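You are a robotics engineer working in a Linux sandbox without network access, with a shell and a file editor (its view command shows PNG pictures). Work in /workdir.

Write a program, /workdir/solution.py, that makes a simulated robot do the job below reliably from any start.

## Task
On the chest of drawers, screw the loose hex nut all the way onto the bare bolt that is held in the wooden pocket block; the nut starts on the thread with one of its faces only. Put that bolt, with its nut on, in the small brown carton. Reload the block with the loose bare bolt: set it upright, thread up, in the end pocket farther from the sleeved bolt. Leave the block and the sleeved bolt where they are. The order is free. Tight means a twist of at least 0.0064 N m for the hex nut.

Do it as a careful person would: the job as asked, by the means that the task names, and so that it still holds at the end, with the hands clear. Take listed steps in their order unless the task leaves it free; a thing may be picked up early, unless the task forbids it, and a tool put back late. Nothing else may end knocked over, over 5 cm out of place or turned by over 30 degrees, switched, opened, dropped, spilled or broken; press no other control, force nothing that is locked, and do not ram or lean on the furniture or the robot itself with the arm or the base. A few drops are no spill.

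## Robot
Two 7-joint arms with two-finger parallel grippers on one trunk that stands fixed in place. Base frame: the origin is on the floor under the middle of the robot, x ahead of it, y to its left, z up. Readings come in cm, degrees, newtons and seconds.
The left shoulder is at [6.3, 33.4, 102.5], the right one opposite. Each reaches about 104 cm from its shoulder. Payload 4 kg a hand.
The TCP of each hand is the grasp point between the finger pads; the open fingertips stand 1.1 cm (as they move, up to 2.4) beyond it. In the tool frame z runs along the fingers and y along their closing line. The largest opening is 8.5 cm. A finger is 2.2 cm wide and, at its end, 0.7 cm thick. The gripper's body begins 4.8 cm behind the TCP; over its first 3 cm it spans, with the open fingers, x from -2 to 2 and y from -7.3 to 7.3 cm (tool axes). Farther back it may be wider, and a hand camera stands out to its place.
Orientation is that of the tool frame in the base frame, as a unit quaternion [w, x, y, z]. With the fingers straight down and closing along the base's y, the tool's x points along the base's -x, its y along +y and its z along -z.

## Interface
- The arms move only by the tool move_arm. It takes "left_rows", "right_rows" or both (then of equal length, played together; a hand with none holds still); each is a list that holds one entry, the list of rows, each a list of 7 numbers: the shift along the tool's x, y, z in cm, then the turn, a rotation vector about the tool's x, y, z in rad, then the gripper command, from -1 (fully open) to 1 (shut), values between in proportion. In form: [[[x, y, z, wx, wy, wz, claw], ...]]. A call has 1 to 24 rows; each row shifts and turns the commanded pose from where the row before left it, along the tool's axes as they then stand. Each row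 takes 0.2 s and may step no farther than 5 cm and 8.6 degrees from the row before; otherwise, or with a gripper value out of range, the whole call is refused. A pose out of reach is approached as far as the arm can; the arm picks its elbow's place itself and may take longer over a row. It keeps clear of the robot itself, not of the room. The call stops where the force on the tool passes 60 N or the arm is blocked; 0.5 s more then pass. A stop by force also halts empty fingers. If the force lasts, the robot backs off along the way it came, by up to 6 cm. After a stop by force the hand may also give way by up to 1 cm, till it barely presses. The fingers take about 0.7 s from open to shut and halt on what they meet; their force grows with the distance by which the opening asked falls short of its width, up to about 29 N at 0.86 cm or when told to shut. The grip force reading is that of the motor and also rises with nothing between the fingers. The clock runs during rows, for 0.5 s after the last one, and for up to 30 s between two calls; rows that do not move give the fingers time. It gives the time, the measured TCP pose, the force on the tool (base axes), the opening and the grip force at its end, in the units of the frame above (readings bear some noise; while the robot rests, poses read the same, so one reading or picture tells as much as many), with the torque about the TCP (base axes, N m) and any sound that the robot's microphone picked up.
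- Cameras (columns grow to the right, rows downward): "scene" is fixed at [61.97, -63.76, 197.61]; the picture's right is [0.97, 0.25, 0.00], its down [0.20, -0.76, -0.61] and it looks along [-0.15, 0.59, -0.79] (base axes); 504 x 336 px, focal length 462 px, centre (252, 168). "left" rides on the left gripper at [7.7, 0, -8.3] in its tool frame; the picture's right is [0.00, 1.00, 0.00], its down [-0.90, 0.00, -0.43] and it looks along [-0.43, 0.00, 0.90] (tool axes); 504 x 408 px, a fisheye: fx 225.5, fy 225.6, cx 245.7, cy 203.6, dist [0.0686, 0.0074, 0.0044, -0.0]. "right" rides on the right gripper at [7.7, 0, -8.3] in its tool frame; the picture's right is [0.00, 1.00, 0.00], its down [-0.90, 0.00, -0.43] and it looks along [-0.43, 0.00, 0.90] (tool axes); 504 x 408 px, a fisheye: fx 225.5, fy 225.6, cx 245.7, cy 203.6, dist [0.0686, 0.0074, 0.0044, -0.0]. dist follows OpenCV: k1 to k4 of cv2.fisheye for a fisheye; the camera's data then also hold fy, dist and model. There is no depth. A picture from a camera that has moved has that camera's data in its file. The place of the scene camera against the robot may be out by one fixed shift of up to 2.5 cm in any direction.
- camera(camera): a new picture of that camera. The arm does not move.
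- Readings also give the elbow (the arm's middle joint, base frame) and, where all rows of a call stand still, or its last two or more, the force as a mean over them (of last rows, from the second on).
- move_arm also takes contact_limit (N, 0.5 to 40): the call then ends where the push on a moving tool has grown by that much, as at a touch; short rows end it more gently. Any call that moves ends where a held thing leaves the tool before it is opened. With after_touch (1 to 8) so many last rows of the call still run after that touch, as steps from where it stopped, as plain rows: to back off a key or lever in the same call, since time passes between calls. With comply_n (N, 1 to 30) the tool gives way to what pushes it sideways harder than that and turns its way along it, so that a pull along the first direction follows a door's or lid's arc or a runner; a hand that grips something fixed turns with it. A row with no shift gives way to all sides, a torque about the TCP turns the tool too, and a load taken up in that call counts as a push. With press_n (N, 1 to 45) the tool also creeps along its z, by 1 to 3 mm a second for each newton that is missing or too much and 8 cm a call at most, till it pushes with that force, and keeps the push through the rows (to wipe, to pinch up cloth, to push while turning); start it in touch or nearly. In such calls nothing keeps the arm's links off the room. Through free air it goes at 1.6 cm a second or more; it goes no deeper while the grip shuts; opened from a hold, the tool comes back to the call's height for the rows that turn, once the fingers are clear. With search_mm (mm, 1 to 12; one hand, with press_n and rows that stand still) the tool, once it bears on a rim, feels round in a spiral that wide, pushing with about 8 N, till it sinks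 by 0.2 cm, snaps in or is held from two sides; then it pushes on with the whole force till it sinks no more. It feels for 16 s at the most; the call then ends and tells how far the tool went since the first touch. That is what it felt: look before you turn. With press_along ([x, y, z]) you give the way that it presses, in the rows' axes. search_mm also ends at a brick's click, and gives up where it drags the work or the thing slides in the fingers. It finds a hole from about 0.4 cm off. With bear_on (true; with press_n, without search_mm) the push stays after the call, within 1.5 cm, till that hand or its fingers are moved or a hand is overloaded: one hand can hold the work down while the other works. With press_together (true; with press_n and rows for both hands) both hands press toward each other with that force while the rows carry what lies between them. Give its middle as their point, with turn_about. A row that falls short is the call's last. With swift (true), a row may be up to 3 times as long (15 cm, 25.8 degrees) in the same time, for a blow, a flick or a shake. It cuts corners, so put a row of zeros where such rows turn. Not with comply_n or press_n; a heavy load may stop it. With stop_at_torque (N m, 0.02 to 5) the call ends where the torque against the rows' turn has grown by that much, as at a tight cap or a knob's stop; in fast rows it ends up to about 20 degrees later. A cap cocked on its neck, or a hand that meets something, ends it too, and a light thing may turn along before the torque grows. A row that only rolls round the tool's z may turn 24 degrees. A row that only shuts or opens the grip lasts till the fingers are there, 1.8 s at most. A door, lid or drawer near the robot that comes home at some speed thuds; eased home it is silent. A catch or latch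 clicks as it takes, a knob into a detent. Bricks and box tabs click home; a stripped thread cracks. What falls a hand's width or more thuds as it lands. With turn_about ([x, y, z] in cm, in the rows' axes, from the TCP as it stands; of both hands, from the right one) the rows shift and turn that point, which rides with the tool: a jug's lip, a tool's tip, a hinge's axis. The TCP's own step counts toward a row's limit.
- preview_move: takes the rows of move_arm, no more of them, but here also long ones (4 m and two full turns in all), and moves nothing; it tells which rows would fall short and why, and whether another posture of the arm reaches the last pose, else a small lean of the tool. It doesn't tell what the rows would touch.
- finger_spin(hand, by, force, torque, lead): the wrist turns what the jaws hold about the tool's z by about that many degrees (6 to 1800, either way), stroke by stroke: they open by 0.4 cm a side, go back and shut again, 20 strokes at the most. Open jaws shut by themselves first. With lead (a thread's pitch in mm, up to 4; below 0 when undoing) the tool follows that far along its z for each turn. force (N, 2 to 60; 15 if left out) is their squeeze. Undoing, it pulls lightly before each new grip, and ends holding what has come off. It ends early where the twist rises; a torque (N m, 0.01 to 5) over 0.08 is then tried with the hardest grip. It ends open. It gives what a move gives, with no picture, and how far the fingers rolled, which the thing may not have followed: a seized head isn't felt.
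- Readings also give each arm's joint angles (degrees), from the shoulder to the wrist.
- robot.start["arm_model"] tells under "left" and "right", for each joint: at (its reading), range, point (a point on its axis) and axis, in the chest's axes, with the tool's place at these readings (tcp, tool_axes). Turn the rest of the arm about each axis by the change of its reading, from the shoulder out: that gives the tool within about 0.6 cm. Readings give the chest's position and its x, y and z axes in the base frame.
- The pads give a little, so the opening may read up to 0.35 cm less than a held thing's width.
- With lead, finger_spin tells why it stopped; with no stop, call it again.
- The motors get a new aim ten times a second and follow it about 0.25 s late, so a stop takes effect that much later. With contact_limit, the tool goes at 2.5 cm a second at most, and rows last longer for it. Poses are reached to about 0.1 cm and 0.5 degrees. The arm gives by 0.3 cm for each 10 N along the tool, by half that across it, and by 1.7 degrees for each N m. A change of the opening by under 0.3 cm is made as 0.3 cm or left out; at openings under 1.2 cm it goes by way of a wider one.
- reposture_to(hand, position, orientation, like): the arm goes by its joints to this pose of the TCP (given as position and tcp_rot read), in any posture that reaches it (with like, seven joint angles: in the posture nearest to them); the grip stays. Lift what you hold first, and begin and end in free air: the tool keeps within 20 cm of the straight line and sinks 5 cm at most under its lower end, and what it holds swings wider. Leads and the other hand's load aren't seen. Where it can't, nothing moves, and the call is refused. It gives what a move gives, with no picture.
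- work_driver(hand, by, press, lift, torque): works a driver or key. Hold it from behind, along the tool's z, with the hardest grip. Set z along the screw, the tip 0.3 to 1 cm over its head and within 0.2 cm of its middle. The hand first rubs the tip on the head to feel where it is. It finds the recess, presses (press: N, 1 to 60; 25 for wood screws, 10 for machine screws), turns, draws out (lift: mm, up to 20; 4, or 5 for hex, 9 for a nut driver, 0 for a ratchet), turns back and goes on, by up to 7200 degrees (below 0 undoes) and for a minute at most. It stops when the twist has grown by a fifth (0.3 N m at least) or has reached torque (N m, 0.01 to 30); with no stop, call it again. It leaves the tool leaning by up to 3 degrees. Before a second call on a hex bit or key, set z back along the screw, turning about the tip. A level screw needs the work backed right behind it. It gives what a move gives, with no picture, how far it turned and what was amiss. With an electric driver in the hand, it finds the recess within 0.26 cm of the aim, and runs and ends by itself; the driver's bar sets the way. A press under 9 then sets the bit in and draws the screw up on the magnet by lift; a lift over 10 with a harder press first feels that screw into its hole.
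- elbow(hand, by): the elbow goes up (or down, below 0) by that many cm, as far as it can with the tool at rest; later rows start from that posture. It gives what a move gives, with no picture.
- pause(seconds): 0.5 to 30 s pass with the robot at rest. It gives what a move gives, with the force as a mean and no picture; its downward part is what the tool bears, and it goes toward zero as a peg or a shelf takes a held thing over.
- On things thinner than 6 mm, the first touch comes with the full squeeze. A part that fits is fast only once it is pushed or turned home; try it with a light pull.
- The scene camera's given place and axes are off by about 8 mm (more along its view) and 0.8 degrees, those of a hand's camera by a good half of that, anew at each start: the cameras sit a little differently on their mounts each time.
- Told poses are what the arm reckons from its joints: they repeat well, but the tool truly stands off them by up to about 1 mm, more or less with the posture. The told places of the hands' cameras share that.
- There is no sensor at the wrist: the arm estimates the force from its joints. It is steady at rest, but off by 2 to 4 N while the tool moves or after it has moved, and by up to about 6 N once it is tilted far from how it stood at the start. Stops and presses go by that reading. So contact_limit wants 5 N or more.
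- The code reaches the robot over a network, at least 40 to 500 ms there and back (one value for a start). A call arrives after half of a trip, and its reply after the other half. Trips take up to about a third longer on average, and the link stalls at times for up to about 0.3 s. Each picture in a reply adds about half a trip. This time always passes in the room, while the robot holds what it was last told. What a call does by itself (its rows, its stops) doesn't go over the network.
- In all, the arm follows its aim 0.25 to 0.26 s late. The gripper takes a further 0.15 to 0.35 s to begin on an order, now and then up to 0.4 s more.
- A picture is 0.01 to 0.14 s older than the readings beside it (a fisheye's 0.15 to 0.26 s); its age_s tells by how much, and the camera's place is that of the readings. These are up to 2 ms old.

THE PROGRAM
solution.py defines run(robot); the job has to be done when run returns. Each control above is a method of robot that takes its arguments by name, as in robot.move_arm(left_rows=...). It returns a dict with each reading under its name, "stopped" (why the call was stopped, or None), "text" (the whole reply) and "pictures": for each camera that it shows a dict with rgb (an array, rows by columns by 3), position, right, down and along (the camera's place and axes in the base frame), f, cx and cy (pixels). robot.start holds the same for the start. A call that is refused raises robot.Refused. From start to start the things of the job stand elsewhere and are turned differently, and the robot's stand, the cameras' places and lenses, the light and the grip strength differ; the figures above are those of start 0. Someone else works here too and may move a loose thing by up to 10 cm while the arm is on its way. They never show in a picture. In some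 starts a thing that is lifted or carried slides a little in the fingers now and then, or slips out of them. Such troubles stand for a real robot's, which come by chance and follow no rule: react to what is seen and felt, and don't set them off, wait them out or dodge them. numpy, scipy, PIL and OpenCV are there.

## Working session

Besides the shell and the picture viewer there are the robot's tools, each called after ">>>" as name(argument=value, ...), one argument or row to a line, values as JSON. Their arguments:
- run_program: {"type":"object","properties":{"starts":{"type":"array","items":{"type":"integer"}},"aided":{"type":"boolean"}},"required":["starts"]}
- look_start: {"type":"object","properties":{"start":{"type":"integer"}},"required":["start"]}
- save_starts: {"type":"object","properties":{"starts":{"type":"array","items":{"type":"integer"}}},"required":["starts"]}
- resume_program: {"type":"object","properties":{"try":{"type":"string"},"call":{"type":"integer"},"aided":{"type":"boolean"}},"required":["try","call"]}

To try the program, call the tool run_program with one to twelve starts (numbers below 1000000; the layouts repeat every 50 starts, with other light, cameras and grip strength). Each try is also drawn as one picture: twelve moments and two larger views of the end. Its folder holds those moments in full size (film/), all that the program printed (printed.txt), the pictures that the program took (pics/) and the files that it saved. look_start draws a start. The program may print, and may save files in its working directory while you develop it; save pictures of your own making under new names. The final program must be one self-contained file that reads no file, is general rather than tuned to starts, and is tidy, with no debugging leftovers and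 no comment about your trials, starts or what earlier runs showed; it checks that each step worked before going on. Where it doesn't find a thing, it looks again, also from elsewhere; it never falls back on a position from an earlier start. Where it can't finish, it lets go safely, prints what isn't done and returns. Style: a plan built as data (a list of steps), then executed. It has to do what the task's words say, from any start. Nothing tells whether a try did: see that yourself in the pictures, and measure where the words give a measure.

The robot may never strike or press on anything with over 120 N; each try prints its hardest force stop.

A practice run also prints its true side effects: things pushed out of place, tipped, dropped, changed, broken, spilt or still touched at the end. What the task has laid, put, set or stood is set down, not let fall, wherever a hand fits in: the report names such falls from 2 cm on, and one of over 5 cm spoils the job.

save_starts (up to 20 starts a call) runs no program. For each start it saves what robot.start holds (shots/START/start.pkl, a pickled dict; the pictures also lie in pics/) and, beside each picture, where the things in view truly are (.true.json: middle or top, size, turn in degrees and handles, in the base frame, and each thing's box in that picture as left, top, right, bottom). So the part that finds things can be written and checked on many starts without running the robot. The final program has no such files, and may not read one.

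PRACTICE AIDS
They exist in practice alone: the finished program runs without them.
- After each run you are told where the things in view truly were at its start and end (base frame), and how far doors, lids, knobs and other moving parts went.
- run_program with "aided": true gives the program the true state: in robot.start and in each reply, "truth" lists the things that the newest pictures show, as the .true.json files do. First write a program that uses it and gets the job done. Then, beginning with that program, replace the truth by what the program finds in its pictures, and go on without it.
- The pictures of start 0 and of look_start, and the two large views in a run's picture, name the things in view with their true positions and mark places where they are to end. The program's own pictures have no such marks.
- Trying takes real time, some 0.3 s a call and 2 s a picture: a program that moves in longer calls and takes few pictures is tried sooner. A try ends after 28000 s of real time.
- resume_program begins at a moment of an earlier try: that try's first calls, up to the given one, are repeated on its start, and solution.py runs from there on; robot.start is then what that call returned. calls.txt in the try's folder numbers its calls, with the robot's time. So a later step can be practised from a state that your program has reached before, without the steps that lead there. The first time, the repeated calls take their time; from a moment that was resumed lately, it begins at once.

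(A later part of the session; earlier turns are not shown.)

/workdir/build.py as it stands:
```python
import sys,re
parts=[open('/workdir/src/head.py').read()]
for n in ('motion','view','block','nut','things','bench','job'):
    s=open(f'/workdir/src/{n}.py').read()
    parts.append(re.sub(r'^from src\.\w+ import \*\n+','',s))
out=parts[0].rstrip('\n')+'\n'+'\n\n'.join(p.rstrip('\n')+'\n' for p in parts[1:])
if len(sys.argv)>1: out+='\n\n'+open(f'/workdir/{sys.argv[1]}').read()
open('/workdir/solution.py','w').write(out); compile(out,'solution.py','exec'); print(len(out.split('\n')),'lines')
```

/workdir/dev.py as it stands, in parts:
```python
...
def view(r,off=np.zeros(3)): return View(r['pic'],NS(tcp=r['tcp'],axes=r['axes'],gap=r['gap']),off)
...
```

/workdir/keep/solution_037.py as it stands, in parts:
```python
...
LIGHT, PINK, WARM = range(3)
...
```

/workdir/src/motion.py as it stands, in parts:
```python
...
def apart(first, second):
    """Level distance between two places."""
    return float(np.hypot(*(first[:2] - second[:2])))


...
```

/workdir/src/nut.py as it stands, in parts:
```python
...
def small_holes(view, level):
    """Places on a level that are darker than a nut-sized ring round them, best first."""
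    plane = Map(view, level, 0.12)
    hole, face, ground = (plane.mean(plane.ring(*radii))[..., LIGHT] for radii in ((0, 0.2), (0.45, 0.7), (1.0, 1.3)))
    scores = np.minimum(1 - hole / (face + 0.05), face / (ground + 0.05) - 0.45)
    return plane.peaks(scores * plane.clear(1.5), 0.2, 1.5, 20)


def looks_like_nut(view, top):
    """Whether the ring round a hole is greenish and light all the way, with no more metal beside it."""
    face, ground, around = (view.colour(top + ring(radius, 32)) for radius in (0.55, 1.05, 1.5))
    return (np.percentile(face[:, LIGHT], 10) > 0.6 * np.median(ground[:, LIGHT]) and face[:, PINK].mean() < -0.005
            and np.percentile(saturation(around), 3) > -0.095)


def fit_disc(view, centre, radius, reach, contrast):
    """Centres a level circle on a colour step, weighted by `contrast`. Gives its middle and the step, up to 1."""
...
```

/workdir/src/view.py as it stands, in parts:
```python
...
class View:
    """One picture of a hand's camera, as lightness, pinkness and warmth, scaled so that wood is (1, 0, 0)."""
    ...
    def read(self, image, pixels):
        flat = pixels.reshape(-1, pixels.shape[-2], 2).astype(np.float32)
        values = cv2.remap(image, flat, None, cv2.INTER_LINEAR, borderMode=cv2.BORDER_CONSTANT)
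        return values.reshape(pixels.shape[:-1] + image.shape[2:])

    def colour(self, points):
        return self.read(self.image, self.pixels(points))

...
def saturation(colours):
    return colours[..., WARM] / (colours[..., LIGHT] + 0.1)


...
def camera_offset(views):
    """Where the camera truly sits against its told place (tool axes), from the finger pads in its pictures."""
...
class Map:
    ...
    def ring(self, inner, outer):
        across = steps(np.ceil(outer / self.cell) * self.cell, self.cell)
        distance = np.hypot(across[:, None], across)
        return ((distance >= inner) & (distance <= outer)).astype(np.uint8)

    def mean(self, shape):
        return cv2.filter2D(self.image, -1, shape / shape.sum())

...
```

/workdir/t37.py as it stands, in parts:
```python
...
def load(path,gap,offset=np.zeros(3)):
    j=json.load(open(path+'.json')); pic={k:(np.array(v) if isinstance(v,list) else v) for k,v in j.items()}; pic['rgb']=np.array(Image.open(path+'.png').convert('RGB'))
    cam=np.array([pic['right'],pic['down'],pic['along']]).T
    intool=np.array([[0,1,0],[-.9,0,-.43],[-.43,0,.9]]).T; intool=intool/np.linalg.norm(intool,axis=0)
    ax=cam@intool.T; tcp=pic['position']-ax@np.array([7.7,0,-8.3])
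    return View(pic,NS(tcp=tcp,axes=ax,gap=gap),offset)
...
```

```bash
cd /workdir && cp keep/solution_037.py solution.py && ls shots | wc -l && ls shots/4 shots/4/pics; ls runs/037_start836/pics | head -40; python - <<'EOF'
import json,glob
j=json.load(open(glob.glob('/workdir/shots/4/**/*right*.true.json',recursive=True)[0]))
print(str(j)[:900])
EOF
ls runs | awk -F_ '{print $1}' | sort | uniq -c | tr '\n' ' '
```

```text
50
shots/4:
pics
start.pkl

shots/4/pics:
000_left.json
000_left.png
000_left.true.json
000_right.json
000_right.png
000_right.true.json
000_scene.json
000_scene.png
000_scene.true.json
000_left.json
000_left.png
000_right.json
000_right.png
000_scene.json
000_scene.png
005_right.json
005_right.png
008_right.json
008_right.png
011_right.json
011_right.png
013_right.json
013_right.png
015_right.json
015_right.png
018_right.json
018_right.png
020_right.json
020_right.png
023_right.json
023_right.png
025_right.json
025_right.png
032_right.json
032_right.png
034_right.json
034_right.png
037_right.json
037_right.png
039_right.json
039_right.png
055_right.json
055_right.png
066_right.json
066_right.png
183_left.json
183_left.png
186_left.json
186_left.png
{'time_s': 0.0, 'things': [{'name': 'cone bolt', 'centre': [57.6, -11.0, 99.4], 'size': [1.2, 1.2, 6.5], 'yaw': 135.0, 'tilt': 0, 'foot_top_z': [96.2, 102.7], 'box': [259, 278, 268, 305]}, {'name': 'small carton', 'centre': [50.3, 28.4, 97.5], 'size': [13.0, 9.5, 5.0], 'yaw': 36.0, 'tilt': 0, 'foot_top_z': [95.0, 100.0], 'box': [416, 202, 476, 282]}, {'name': 'cone bolt', 'centre': [51.9, -20.1, 95.5], 'size': [1.2, 1.2, 6.5], 'yaw': -45.0, 'tilt': 92, 'foot_top_z': [94.5, 96.4], 'box': [196, 238, 227, 263]}, {'name': 'first pocket of the block', 'top': [57.6, -11.0, 96.2], 'size': [1.3, 1.3], 'yaw': 135.0},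 {'name': 'flat washer', 'centre': [47.0, -0.4, 102.1], 'size': [1.8, 1.8, 0.2], 'yaw': -165.0, 'tilt': 0, 'foot_top_z': [102.0, 102.1]}, {'name': 'expansion sleeve', 'centre': [47.0, -0.4, 99.5], 'size': [1.2, 1.2, 5.0], 'yaw': -165.0, 'tilt': 0, 'foot_top_z': [97.0, 102.0], 'box': [
      1 004       1 005       1 006       1 007       1 008       1 009       1 010       1 011       1 012       1 013      10 014      12 015       1 016       6 017       1 018       1 019       3 020       2 021      12 022       1 023       8 024       8 025       7 026      12 027       4 028      12 029      12 030      12 031       1 032       1 033       1 034       9 035       7 036      12 037       1 038       1 039       1 040       1 041       1 042       1 043 
```

```bash
cd /workdir && cat > t41.py <<'EOF'
from t37 import *
from multiprocessing import Pool
import re,os
cv2.setNumThreads(1)
def layout(s):
    for cam in ('scene','right','left'):
        for t in json.load(open(f'shots/{s%50}/pics/000_{cam}.true.json'))['things']:
            if t['name']=='pocket block': return np.array(t['centre'])
def one(d):
    s=int(d.split('start')[1]); b=layout(s); true=np.r_[b[:2]+[10.6,3.55],95.65]
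    fs=sorted(f[:-4] for f in glob.glob(d+'/pics/*_right.png'))[1:]
    if len(fs)<7: return []
    off=camera_offset([load(fs[1],8.5),load(fs[2],2.55)])
    out=[]
    for f in fs[3:9]:
        n=int(os.path.basename(f)[:3])
        if n>(24 if s==836 else 19): break
        v=load(f,2.55,off)
        for level in (95.0,97.4):
            for place in small_holes(v,level+NUT_HEIGHT):
                top,plain=fit_disc(v,place,NUT_HOLE/2,.4,DARK_INSIDE)
                if plain<0.6: continue
                face,ground,around=(v.colour(top+ring(r,32)) for r in (.55,1.05,1.5))
                out.append(dict(f=f,level=level,top=top,b=b,true=level==95 and apart(top,true)<1.0,plain=plain,dist=np.linalg.norm(top-v.place),
                    light=np.percentile(face[:,LIGHT],10)/np.median(ground[:,LIGHT]),pink=face[:,PINK].mean(),gpink=np.median(ground[:,PINK]),
                    sat=np.percentile(saturation(around),3),warm=face[:,WARM].mean(),gwarm=np.median(ground[:,WARM]),flight=face[:,LIGHT].mean(),glight=np.median(ground[:,LIGHT]),
                    pink90=np.percentile(face[:,PINK],90),pinkmax=np.abs(around[:,PINK]-np.median(around[:,PINK])).max(),
                    fsat=saturation(face).mean(),gsat=np.median(saturation(ground)),ok=bool(plain>.74 and looks_like_nut(v,top)),rel=top[:2]-b[:2]))
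    return out
if __name__=='__main__':
    ds=sorted(d for p in ('022','027','029','030','031','037') for d in glob.glob(f'runs/{p}_*'))
    R=sum(Pool(4).map(one,ds,1),[]); pickle.dump(R,open('nutf.pkl','wb')); print(len(R),sum(r['true'] for r in R))
EOF
time python t41.py
```

```text
4012 209
real	1m21.333s
user	2m14.006s
sys	0m24.979s
```

```bash
cd /workdir && cat > t42.py <<'EOF'
import pickle,numpy as np
R=pickle.load(open('nutf.pkl','rb')); np.set_printoptions(precision=3,suppress=True,linewidth=200)
T=[r for r in R if r['true']]
for r in R: r['dp']=r['pink']-r['gpink']; r['ds']=r['fsat']-r['gsat']; r['lr']=r['flight']/r['glight']
for name,S in (('near',[r for r in T if r['dist']<19]),('mid',[r for r in T if 19<=r['dist']<27]),('far',[r for r in T if r['dist']>=27])):
    print(name,len(S),'ok',sum(r['ok'] for r in S))
    if S:
      for k in ('dist','plain','light','pink','gpink','dp','sat','ds','lr','pinkmax'): print('  ',k,np.percentile([r[k] for r in S],[0,2,10,50,90,98,100]))
print('true rejected (dist<27)')
for r in T:
    if not r['ok'] and r['dist']<27: print(r['f'][5:],*[f"{k} {r[k]:.3f}" for k in ('dist','plain','light','pink','gpink','sat','ds','lr','pinkmax')])
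print('false accepted')
def onground(r):
    d=np.array([[np.cos(np.radians(135)),np.sin(np.radians(135))],[np.cos(np.radians(45)),np.sin(np.radians(45))]])@r['rel']
    on=(np.abs(d)<[16,3.5]).all(); r['d']=d
    if on!=(r['level']>96): return False
    pk=np.hypot(d[0]-(np.arange(6)-2.5)*5,d[1])
    return (pk>[3.5,1.6,1.6,3.5,1.6,1.6]).all() and np.abs(d).max()<35
for r in R:
    if not r['true'] and r['ok'] and onground(r): print(r['f'][5:],r['level'],r['rel'].round(1),*[f"{k} {r[k]:.3f}" for k in ('dist','plain','light','pink','gpink','sat','ds','lr','pinkmax')])
print('false, passing all but pink')
F=[r for r in R if not r['true'] and onground(r) and r['plain']>.74 and r['light']>.6 and r['sat']>-.095 and not r['ok']]
print(len(F))
for r in sorted(F,key=lambda r:r['pink'])[:25]: print(r['f'][5:],r['level'],r['rel'].round(1),*[f"{k} {r[k]:.3f}" for k in ('dist','plain','light','pink','gpink','sat','ds','lr','pinkmax')])
EOF
python t42.py
```

```text
near 0 ok 0
mid 54 ok 53
   dist [24.048 24.146 24.334 25.038 25.901 26.06  26.179]
   plain [0.925 0.947 0.954 0.97  0.985 0.99  0.993]
   light [0.756 0.81  0.839 0.922 0.998 1.036 1.039]
   pink [-0.051 -0.047 -0.041 -0.03  -0.023 -0.016 -0.   ]
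   gpink [-0.005 -0.003 -0.002  0.002  0.005  0.006  0.006]
   dp [-0.052 -0.046 -0.043 -0.033 -0.024 -0.017 -0.001]
   sat [-0.05  -0.044 -0.035 -0.026 -0.013 -0.008 -0.007]
   ds [-0.187 -0.178 -0.155 -0.124 -0.097 -0.087 -0.086]
   lr [0.884 0.964 1.018 1.098 1.19  1.209 1.217]
   pinkmax [0.006 0.006 0.008 0.012 0.021 0.025 0.027]
far 155 ok 155
   dist [27.054 27.119 27.26  27.501 28.221 28.374 28.692]
   plain [0.787 0.828 0.862 0.917 0.962 0.993 0.995]
   light [0.764 0.817 0.852 0.927 0.995 1.031 1.049]
   pink [-0.049 -0.045 -0.039 -0.028 -0.02  -0.017 -0.006]
   gpink [-0.003 -0.002  0.001  0.004  0.007  0.008  0.009]
   dp [-0.053 -0.048 -0.041 -0.033 -0.024 -0.022 -0.012]
   sat [-0.051 -0.045 -0.04  -0.029 -0.019 -0.011 -0.006]
   ds [-0.152 -0.146 -0.133 -0.11  -0.084 -0.075 -0.07 ]
   lr [0.92  0.986 1.014 1.069 1.155 1.201 1.21 ]
   pinkmax [0.006 0.006 0.008 0.012 0.021 0.027 0.03 ]
true rejected (dist<27)
037_start836/pics/018_right dist 25.036 plain 0.965 light 0.837 pink -0.000 gpink 0.001 sat -0.025 ds -0.173 lr 1.066 pinkmax 0.007
false accepted
037_start836/pics/023_right 95.0 [  2.9 -18.2] dist 25.320 plain 0.779 light 0.772 pink -0.009 gpink 0.000 sat -0.045 ds -0.015 lr 0.927 pinkmax 0.032
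false, passing all but pink
0
```

```bash
cd /workdir && cat > t43.py <<'EOF'
from t37 import *
from t41 import layout
from multiprocessing import Pool
cv2.setNumThreads(1)
def one(f):
    r=pickle.load(open(f,'rb'))
    if r['block'] is None: return []
    v=View(r['pic'],NS(tcp=r['tcp'],axes=r['axes'],gap=r['gap']),r['offset']); s=int(f.split('start')[1].split('/')[0]); b=layout(s); true=np.r_[b[:2]+[10.6,3.55],95.65]
    out=[]
    for level in (95.0,97.4):
        for place in small_holes(v,level+NUT_HEIGHT):
            top,plain=fit_disc(v,place,NUT_HOLE/2,.4,DARK_INSIDE)
            if plain<0.7: continue
            face,ground,around=(v.colour(top+ring(r,32)) for r in (.55,1.05,1.5))
            out.append(dict(f=f,tag=r['tag'],level=level,top=top,b=b,true=level==95 and apart(top,true)<1.0,plain=plain,dist=np.linalg.norm(top-v.place),
                light=np.percentile(face[:,LIGHT],10)/np.median(ground[:,LIGHT]),pink=face[:,PINK].mean(),gpink=np.median(ground[:,PINK]),
                sat=np.percentile(saturation(around),3),flight=face[:,LIGHT].mean(),glight=np.median(ground[:,LIGHT]),
                fsat=saturation(face).mean(),gsat=np.median(saturation(ground)),ok=bool(plain>.74 and looks_like_nut(v,top)),rel=top[:2]-b[:2]))
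    return out
if __name__=='__main__':
    fs=sorted(glob.glob('runs/0[23]*/rec_*.pkl')); print(len(fs))
    R=sum(Pool(4).map(one,fs,8),[]); pickle.dump(R,open('nutg.pkl','wb')); print(len(R),sum(r['true'] for r in R))
EOF
time timeout 570 python t43.py
```

```text
2265
real	9m30.021s
user	0m0.841s
sys	0m0.094s
```

```bash
cd /workdir && pkill -f t43.py; nproc; sed -i "s#fs=sorted(glob.glob('runs/0\[23\]\*/rec_\*.pkl'))#fs=sorted(glob.glob('runs/02[34568]_*/rec_*.pkl')+glob.glob('runs/03[56]_*/rec_*.pkl')+glob.glob('runs/029_*/rec_*.pkl'))#" t43.py && grep -n "fs=sorted" t43.py && export OMP_NUM_THREADS=1 OPENBLAS_NUM_THREADS=1 && time python t43.py
```

```text
2
21:    fs=sorted(glob.glob('runs/02[34568]_*/rec_*.pkl')+glob.glob('runs/03[56]_*/rec_*.pkl')+glob.glob('runs/029_*/rec_*.pkl')); print(len(fs))
1730
14585 332
real	9m31.508s
user	14m37.725s
sys	3m40.490s
```

```bash
cd /workdir && cat > t44.py <<'EOF'
import pickle,numpy as np
R=pickle.load(open('nutg.pkl','rb')); np.set_printoptions(precision=3,suppress=True,linewidth=200)
def onground(r):
    d=np.array([[np.cos(np.radians(135)),np.sin(np.radians(135))],[np.cos(np.radians(45)),np.sin(np.radians(45))]])@r['rel']
    on=(np.abs(d)<[16,3.5]).all(); r['d']=d
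    if on!=(r['level']>96): return False
    pk=np.hypot(d[0]-(np.arange(6)-2.5)*5,d[1])
    return (pk>[3.5,1.6,1.6,3.5,1.6,1.6]).all() and np.abs(d).max()<35
for r in R: r['ds']=r['fsat']-r['gsat']; r['base']=r['plain']>.74 and r['light']>.6 and r['sat']>-.095; r['new']=r['base'] and r['ds']<-.045 and r['pink']<.01
T=[r for r in R if r['true']]
print('true',len(T),'old',sum(r['ok'] for r in T),'new',sum(r['new'] for r in T))
for k in ('dist','plain','light','pink','sat','ds'): print('  ',k,np.percentile([r[k] for r in T],[0,2,10,50,90,98,100]))
show=lambda r:print(r['f'][5:],r['level'],r['rel'].round(1),*[f"{k} {r[k]:.3f}" for k in ('dist','plain','light','pink','sat','ds')],r['ok'],r['new'])
print('true, not accepted by both'); [show(r) for r in T if not(r['ok'] and r['new'])]
F=[r for r in R if not r['true'] and onground(r)]
print('other places: both',sum(r['ok'] and r['new'] for r in F)); print('differ'); [show(r) for r in F if r['ok']!=r['new']]
print('base only'); B=[r for r in F if r['base'] and not r['ok'] and not r['new']]; print(len(B)); [show(r) for r in sorted(B,key=lambda r:r['ds'])[:12]]
EOF
python t44.py
```

```text
true 332 old 332 new 328
   dist [15.184 15.961 16.641 27.336 28.255 28.716 29.   ]
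   plain [0.789 0.834 0.871 0.936 0.975 0.987 0.991]
   light [0.721 0.754 0.817 0.912 1.01  1.047 1.093]
   pink [-0.063 -0.054 -0.047 -0.03  -0.019 -0.012 -0.007]
   sat [-0.075 -0.053 -0.043 -0.029 -0.02  -0.015 -0.003]
   ds [-0.187 -0.153 -0.136 -0.106 -0.08  -0.059 -0.034]
true, not accepted by both
025_start364/rec_006_pick_nut-pick.pkl 95.0 [10.6  3.6] dist 16.555 plain 0.907 light 0.770 pink -0.047 sat -0.052 ds -0.042 True False
035_start657/rec_006_pick_nut-pick.pkl 95.0 [10.6  3.6] dist 16.497 plain 0.944 light 0.825 pink -0.047 sat -0.048 ds -0.034 True False
036_start657/rec_006_pick_nut-pick.pkl 95.0 [10.6  3.5] dist 16.509 plain 0.959 light 0.818 pink -0.046 sat -0.051 ds -0.041 True False
036_start731/rec_006_pick_nut-pick.pkl 95.0 [10.6  3.5] dist 16.029 plain 0.957 light 0.815 pink -0.050 sat -0.043 ds -0.042 True False
other places: both 125
differ
024_start317/rec_007_pick_nut-pick.pkl 95.0 [ 7.9 -1.7] dist 25.867 plain 0.973 light 0.927 pink -0.034 sat -0.039 ds -0.037 True False
024_start317/rec_010_pick_nut-pick.pkl 95.0 [ 7.8 -1.6] dist 24.772 plain 0.878 light 0.712 pink -0.030 sat -0.036 ds -0.029 True False
024_start317/rec_015_pick_nut-pick.pkl 95.0 [ 7.7 -1.6] dist 28.987 plain 0.908 light 0.926 pink -0.044 sat -0.065 ds -0.008 True False
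024_start317/rec_025_pick_nut-pick.pkl 95.0 [ 7.7 -1.6] dist 28.983 plain 0.898 light 0.925 pink -0.043 sat -0.067 ds -0.005 True False
024_start317/rec_026_pick_nut-pick.pkl 95.0 [ 7.  -1.2] dist 36.981 plain 0.747 light 0.721 pink -0.030 sat -0.033 ds 0.024 True False
024_start317/rec_027_pick_nut-pick.pkl 95.0 [ 7.  -1.2] dist 36.796 plain 0.786 light 0.712 pink -0.030 sat -0.085 ds 0.020 True False
024_start317/rec_027_pick_nut-pick.pkl 97.4 [4.6 0.1] dist 33.206 plain 0.775 light 0.734 pink -0.030 sat -0.070 ds 0.023 True False
024_start317/rec_028_pick_nut-pick.pkl 95.0 [ 7.6 -1.8] dist 26.510 plain 0.971 light 0.868 pink -0.041 sat -0.038 ds -0.034 True False
024_start317/rec_030_pick_nut-pick.pkl 95.0 [ 7.7 -1.6] dist 24.793 plain 0.757 light 0.690 pink -0.028 sat -0.042 ds -0.011 True False
024_start317/rec_035_pick_nut-pick.pkl 95.0 [ 7.7 -1.6] dist 29.015 plain 0.840 light 0.884 pink -0.045 sat -0.066 ds -0.009 True False
024_start317/rec_036_pick_nut-pick.pkl 97.4 [4.7 0.1] dist 33.293 plain 0.809 light 0.790 pink -0.028 sat -0.068 ds 0.008 True False
024_start317/rec_037_pick_nut-pick.pkl 95.0 [ 7.2 -1.2] dist 36.991 plain 0.785 light 0.786 pink -0.026 sat -0.084 ds 0.007 True False
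024_start317/rec_037_pick_nut-pick.pkl 97.4 [4.8 0.1] dist 33.376 plain 0.780 light 0.764 pink -0.027 sat -0.057 ds 0.007 True False
024_start317/rec_038_pick_nut-pick.pkl 95.0 [ 7.7 -1.8] dist 26.487 plain 0.955 light 0.793 pink -0.040 sat -0.038 ds -0.031 True False
024_start317/rec_040_pick_nut-pick.pkl 95.0 [ 7.8 -1.7] dist 24.872 plain 0.848 light 0.711 pink -0.027 sat -0.041 ds -0.039 True False
024_start317/rec_044_pick_nut-pick.pkl 95.0 [ 7.6 -1.6] dist 28.988 plain 0.910 light 1.074 pink -0.046 sat -0.067 ds -0.029 True False
024_start317/rec_045_pick_nut-pick.pkl 95.0 [ 7.7 -1.6] dist 28.958 plain 0.860 light 0.880 pink -0.045 sat -0.067 ds -0.009 True False
024_start317/rec_052_pick_nut-pick.pkl 95.0 [ 7.6 -1.6] dist 28.921 plain 0.907 light 0.887 pink -0.045 sat -0.064 ds -0.007 True False
024_start320/rec_007_pick_nut-pick.pkl 95.0 [ 7.8 -1. ] dist 24.334 plain 0.865 light 0.816 pink -0.034 sat -0.058 ds -0.030 True False
024_start320/rec_020_pick_nut-pick.pkl 95.0 [ 7.7 -0.9] dist 24.559 plain 0.871 light 0.898 pink -0.036 sat -0.057 ds -0.041 True False
024_start320/rec_030_pick_nut-pick.pkl 95.0 [ 7.7 -0.9] dist 24.689 plain 0.782 light 0.833 pink -0.032 sat -0.056 ds -0.041 True False
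024_start325/rec_022_take_bolt-pick.pkl 95.0 [ 14.9 -15.6] dist 35.765 plain 0.884 light 0.835 pink -0.018 sat -0.049 ds -0.032 True False
024_start325/rec_028_take_bolt-pick.pkl 95.0 [ 14.9 -15.7] dist 31.741 plain 0.895 light 0.880 pink -0.017 sat -0.057 ds -0.044 True False
024_start325/rec_044_take_bolt-pick.pkl 95.0 [ 14.9 -15.7] dist 35.971 plain 0.822 light 0.840 pink -0.016 sat -0.046 ds -0.032 True False
024_start325/rec_050_take_bolt-pick.pkl 95.0 [ 14.9 -15.6] dist 31.756 plain 0.879 light 0.870 pink -0.020 sat -0.057 ds -0.035 True False
024_start325/rec_055_take_bolt-pick.pkl 95.0 [ 14.9 -15.5] dist 35.763 plain 0.894 light 0.819 pink -0.014 sat -0.052 ds -0.029 True False
024_start325/rec_066_take_bolt-pick.pkl 95.0 [ 14.9 -15.5] dist 35.953 plain 0.901 light 0.825 pink -0.018 sat -0.049 ds -0.020 True False
025_start379/rec_027_pick_loose_bolt-pick.pkl 95.0 [-0.2 24.6] dist 34.477 plain 0.787 light 0.610 pink -0.013 sat -0.053 ds 0.028 True False
026_start379/rec_016_pick_loose_bolt-pick.pkl 95.0 [-0.1 24.6] dist 34.386 plain 0.775 light 0.603 pink -0.015 sat -0.028 ds 0.012 True False
026_start432/rec_010_find_carton-calibrate.pkl 95.0 [ 11.8 -13.4] dist 34.046 plain 0.912 light 0.789 pink -0.048 sat -0.073 ds -0.034 True False
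026_start432/rec_011_find_carton-calibrate.pkl 95.0 [ 11.8 -13.5] dist 34.044 plain 0.932 light 0.812 pink -0.041 sat -0.088 ds -0.042 True False
028_start432/rec_010_find_carton-calibrate.pkl 95.0 [ 11.9 -13.3] dist 34.008 plain 0.901 light 0.803 pink -0.054 sat -0.080 ds -0.035 True False
028_start432/rec_011_find_carton-calibrate.pkl 95.0 [ 11.8 -13.3] dist 33.948 plain 0.903 light 0.773 pink -0.051 sat -0.088 ds -0.033 True False
029_start521/rec_020_stand_bolt-aim_foot.pkl 97.4 [-5.1  2.9] dist 23.777 plain 0.885 light 0.618 pink -0.019 sat 0.003 ds 0.059 True False
036_start659/rec_052_aim_foot.pkl 97.4 [ 3.1 -6.1] dist 13.852 plain 0.754 light 0.682 pink -0.028 sat 0.052 ds 0.024 True False
036_start659/rec_055_aim_foot.pkl 97.4 [ 3.1 -6.1] dist 13.815 plain 0.747 light 0.671 pink -0.030 sat 0.054 ds 0.019 True False
036_start659/rec_056_aim_foot.pkl 97.4 [ 3.1 -6. ] dist 13.891 plain 0.772 light 0.668 pink -0.026 sat 0.054 ds 0.028 True False
036_start659/rec_059_aim_foot.pkl 97.4 [ 3.1 -6.1] dist 13.879 plain 0.766 light 0.668 pink -0.029 sat 0.053 ds 0.022 True False
036_start659/rec_064_aim_foot.pkl 97.4 [ 3.1 -6. ] dist 13.954 plain 0.755 light 0.622 pink -0.030 sat 0.055 ds 0.029 True False
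036_start659/rec_095_pick_loose_bolt-pick.pkl 95.0 [14.2 -8.5] dist 34.763 plain 0.743 light 0.632 pink -0.020 sat -0.062 ds -0.017 True False
036_start659/rec_100_pick_loose_bolt-pick.pkl 95.0 [ 2.2 22.7] dist 31.993 plain 0.740 light 0.637 pink -0.025 sat 0.035 ds 0.005 True False
036_start659/rec_119_pick_loose_bolt-pick.pkl 95.0 [14.1 -8.4] dist 34.662 plain 0.769 light 0.679 pink -0.017 sat -0.056 ds -0.014 True False
036_start659/rec_119_pick_loose_bolt-pick.pkl 95.0 [15.5 -9.7] dist 36.074 plain 0.768 light 0.614 pink -0.018 sat -0.063 ds -0.015 True False
036_start659/rec_124_pick_loose_bolt-pick.pkl 95.0 [ 2.2 22.7] dist 31.965 plain 0.741 light 0.629 pink -0.022 sat 0.034 ds -0.000 True False
036_start718/rec_051_aim_foot.pkl 97.4 [ 1.4 -5.3] dist 15.008 plain 0.768 light 0.606 pink -0.017 sat 0.051 ds 0.017 True False
036_start727/rec_009_find_carton-calibrate.pkl 95.0 [ 13.7 -15.2] dist 35.556 plain 0.949 light 0.740 pink -0.050 sat -0.093 ds -0.043 True False
base only
41
025_start379/rec_022_pick_loose_bolt-pick.pkl 95.0 [-19.6 -18.4] dist 36.717 plain 0.820 light 0.830 pink 0.042 sat -0.066 ds -0.163 False False
036_start657/rec_065_pick_loose_bolt-pick.pkl 95.0 [-20.7 -18.7] dist 37.142 plain 0.833 light 0.926 pink 0.025 sat -0.070 ds -0.149 False False
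025_start379/rec_024_pick_loose_bolt-pick.pkl 95.0 [-19.3 -18.5] dist 36.733 plain 0.785 light 0.852 pink 0.036 sat -0.078 ds -0.140 False False
026_start432/rec_024_pick_loose_bolt-pick.pkl 95.0 [ -4.8 -29.4] dist 40.880 plain 0.816 light 0.909 pink 0.033 sat -0.090 ds -0.138 False False
026_start432/rec_044_pick_loose_bolt-pick.pkl 95.0 [-19.4 -14.8] dist 37.164 plain 0.766 light 0.934 pink 0.034 sat -0.065 ds -0.121 False False
026_start432/rec_029_pick_loose_bolt-pick.pkl 95.0 [-19.4 -14.7] dist 37.214 plain 0.793 light 0.935 pink 0.031 sat -0.070 ds -0.121 False False
026_start414/rec_019_pick_nut-pick.pkl 95.0 [ -9.8 -33.3] dist 37.601 plain 0.888 light 0.961 pink 0.029 sat -0.060 ds -0.113 False False
025_start382/rec_019_pick_loose_bolt-pick.pkl 95.0 [-20.5 -17.8] dist 35.450 plain 0.831 light 0.931 pink 0.036 sat -0.077 ds -0.112 False False
028_start432/rec_019_pick_loose_bolt-pick.pkl 95.0 [-19.6 -14.6] dist 37.199 plain 0.875 light 0.942 pink 0.028 sat -0.067 ds -0.110 False False
025_start379/rec_019_pick_loose_bolt-pick.pkl 95.0 [-10.  -32.7] dist 36.735 plain 0.891 light 0.932 pink 0.031 sat -0.044 ds -0.107 False False
025_start379/rec_024_pick_loose_bolt-pick.pkl 95.0 [ -9.9 -32.7] dist 36.716 plain 0.855 light 0.921 pink 0.031 sat -0.055 ds -0.104 False False
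026_start364/rec_019_pick_nut-pick.pkl 95.0 [-21.9 -22. ] dist 35.749 plain 0.803 light 0.886 pink 0.028 sat -0.065 ds -0.104 False False
```

```bash
cd /workdir && cat > t45.py <<'EOF'
exec(open('t44.py').read().split("for r in R: r['ds']")[0])
R=R+pickle.load(open('nutf.pkl','rb'))
for r in R: r['ds']=r['fsat']-r['gsat']; r['base']=r['plain']>.74 and r['light']>.6 and r['sat']>-.095
T=[r for r in R if r['true']]; F=[r for r in R if not r['true'] and r['base'] and onground(r)]
show=lambda r:print('   ',r['f'][5:],r['level'],r['rel'].round(1),*[f"{k} {r[k]:.3f}" for k in ('dist','plain','pink','ds','c')],r['ok'])
for w in (0.1,):
    for r in R: r['c']=r['pink']+w*r['ds']
    print('w',w,'true',len(T),np.percentile([r['c'] for r in T],[0,50,90,98,99,99.7,100])); [show(r) for r in sorted(T,key=lambda r:-r['c'])[:4]]
    print('others near the threshold'); [show(r) for r in sorted(F,key=lambda r:r['c']) if -0.022<r['c']<0.012]
EOF
python t45.py
```

```text
w 0.1 true 541 [-0.071 -0.041 -0.03  -0.024 -0.023 -0.021 -0.017]
    037_start836/pics/018_right 95.0 [10.4  3.4] dist 25.036 plain 0.965 pink -0.000 ds -0.173 c -0.017 False
    037_start836/pics/020_right 95.0 [10.3  3.4] dist 27.514 plain 0.933 pink -0.006 ds -0.131 c -0.019 True
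    025_start379/rec_005_pick_nut-pick.pkl 95.0 [10.5  3.7] dist 24.594 plain 0.972 pink -0.007 ds -0.141 c -0.021 True
    026_start379/rec_004_pick_nut-pick.pkl 95.0 [10.6  3.8] dist 27.641 plain 0.868 pink -0.012 ds -0.095 c -0.022 True
others near the threshold
    024_start325/rec_028_take_bolt-pick.pkl 95.0 [ 14.9 -15.7] dist 31.741 plain 0.895 pink -0.017 ds -0.044 c -0.022 True
    036_start659/rec_095_pick_loose_bolt-pick.pkl 95.0 [14.2 -8.5] dist 34.763 plain 0.743 pink -0.020 ds -0.017 c -0.021 True
    024_start325/rec_017_take_bolt-pick.pkl 95.0 [ 14.9 -15.7] dist 31.831 plain 0.895 pink -0.016 ds -0.049 c -0.021 True
    024_start325/rec_022_take_bolt-pick.pkl 95.0 [ 14.9 -15.6] dist 35.765 plain 0.884 pink -0.018 ds -0.032 c -0.021 True
    035_start710/rec_006_pick_nut-pick.pkl 95.0 [ 4.6 19.2] dist 23.290 plain 0.744 pink -0.016 ds -0.046 c -0.021 True
    024_start325/rec_066_take_bolt-pick.pkl 95.0 [ 14.9 -15.5] dist 35.953 plain 0.901 pink -0.018 ds -0.020 c -0.020 True
    024_start325/rec_039_take_bolt-pick.pkl 95.0 [ 14.9 -15.6] dist 31.745 plain 0.870 pink -0.013 ds -0.061 c -0.020 True
    036_start659/rec_119_pick_loose_bolt-pick.pkl 95.0 [15.5 -9.7] dist 36.074 plain 0.768 pink -0.018 ds -0.015 c -0.020 True
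    036_start659/rec_119_pick_loose_bolt-pick.pkl 95.0 [14.1 -8.4] dist 34.662 plain 0.769 pink -0.017 ds -0.014 c -0.019 True
    024_start325/rec_044_take_bolt-pick.pkl 95.0 [ 14.9 -15.7] dist 35.971 plain 0.822 pink -0.016 ds -0.032 c -0.019 True
    024_start325/rec_055_take_bolt-pick.pkl 95.0 [ 14.9 -15.5] dist 35.763 plain 0.894 pink -0.014 ds -0.029 c -0.017 True
    036_start718/rec_051_aim_foot.pkl 97.4 [ 1.4 -5.3] dist 15.008 plain 0.768 pink -0.017 ds 0.017 c -0.015 True
    024_start325/rec_033_take_bolt-pick.pkl 95.0 [ 14.9 -15.6] dist 35.814 plain 0.902 pink -0.009 ds -0.049 c -0.014 True
    026_start379/rec_016_pick_loose_bolt-pick.pkl 95.0 [-0.1 24.6] dist 34.386 plain 0.775 pink -0.015 ds 0.012 c -0.014 True
    029_start521/rec_020_stand_bolt-aim_foot.pkl 97.4 [-5.1  2.9] dist 23.777 plain 0.885 pink -0.019 ds 0.059 c -0.014 True
    025_start379/rec_027_pick_loose_bolt-pick.pkl 95.0 [-0.2 24.6] dist 34.477 plain 0.787 pink -0.013 ds 0.028 c -0.011 True
    037_start836/pics/023_right 95.0 [  2.9 -18.2] dist 25.320 plain 0.779 pink -0.009 ds -0.015 c -0.010 True
    026_start364/rec_016_start_nut-nut_has_caught.pkl 95.0 [  5.5 -15.6] dist 23.129 plain 0.789 pink -0.005 ds 0.018 c -0.003 False
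    036_start727/rec_079_aim_foot.pkl 97.4 [-1.1  5.4] dist 26.534 plain 0.747 pink -0.001 ds 0.005 c -0.001 False
    026_start364/rec_012_start_nut-nut_has_caught.pkl 95.0 [  5.6 -15.8] dist 23.183 plain 0.773 pink -0.002 ds 0.020 c -0.000 False
    026_start364/rec_024_start_nut-nut_has_caught.pkl 95.0 [  5.5 -15.7] dist 23.047 plain 0.816 pink -0.001 ds 0.037 c 0.003 False
    036_start727/rec_059_aim_foot.pkl 97.4 [-1.5  5.3] dist 26.094 plain 0.772 pink 0.001 ds 0.034 c 0.004 False
    036_start727/rec_068_aim_foot.pkl 97.4 [-1.5  5.7] dist 26.532 plain 0.747 pink 0.002 ds 0.032 c 0.005 False
    036_start727/rec_065_aim_foot.pkl 97.4 [-1.4  5.4] dist 26.118 plain 0.754 pink 0.003 ds 0.038 c 0.006 False
    035_start731/rec_003_measure_block-locate_block.pkl 95.0 [-6.2 13.8] dist 28.365 plain 0.789 pink 0.008 ds 0.019 c 0.010 False
    036_start731/rec_003_measure_block-locate_block.pkl 95.0 [-6.2 13.8] dist 28.365 plain 0.789 pink 0.008 ds 0.019 c 0.010 False
    036_start657/rec_065_pick_loose_bolt-pick.pkl 95.0 [-20.7 -18.7] dist 37.142 plain 0.833 pink 0.025 ds -0.149 c 0.010 False
    036_start657/rec_062_pick_loose_bolt-pick.pkl 95.0 [-19.8 -18.3] dist 37.503 plain 0.882 pink 0.021 ds -0.101 c 0.011 False
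```

```bash
cd /workdir && python - <<'EOF'
s=open('src/nut.py').read()
old='''    """Whether the ring round a hole is greenish and light all the way, with no more metal beside it."""
    face, ground, around = (view.colour(top + ring(radius, 32)) for radius in (0.55, 1.05, 1.5))
    return (np.percentile(face[:, LIGHT], 10) > 0.6 * np.median(ground[:, LIGHT]) and face[:, PINK].mean() < -0.005
'''
new='''    """Whether the ring round a hole is greenish or bluish and light all the way, with no more metal beside it."""
    face, ground, around = (view.colour(top + ring(radius, 32)) for radius in (0.55, 1.05, 1.5))
    tint = face[:, PINK].mean() + 0.1 * (saturation(face).mean() - np.median(saturation(ground)))
    return (np.percentile(face[:, LIGHT], 10) > 0.6 * np.median(ground[:, LIGHT]) and tint < -0.011
'''
assert old in s
open('src/nut.py','w').write(s.replace(old,new))
EOF
python build.py && diff keep/solution_037.py solution.py; python -c "import solution; print('ok')"; awk 'length>120' solution.py | wc -l
```

```text
1333 lines
562c562
<     """Whether the ring round a hole is greenish and light all the way, with no more metal beside it."""
---
>     """Whether the ring round a hole is greenish or bluish and light all the way, with no more metal beside it."""
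564c564,565
<     return (np.percentile(face[:, LIGHT], 10) > 0.6 * np.median(ground[:, LIGHT]) and face[:, PINK].mean() < -0.005
---
>     tint = face[:, PINK].mean() + 0.1 * (saturation(face).mean() - np.median(saturation(ground)))
>     return (np.percentile(face[:, LIGHT], 10) > 0.6 * np.median(ground[:, LIGHT]) and tint < -0.011
ok
0
```

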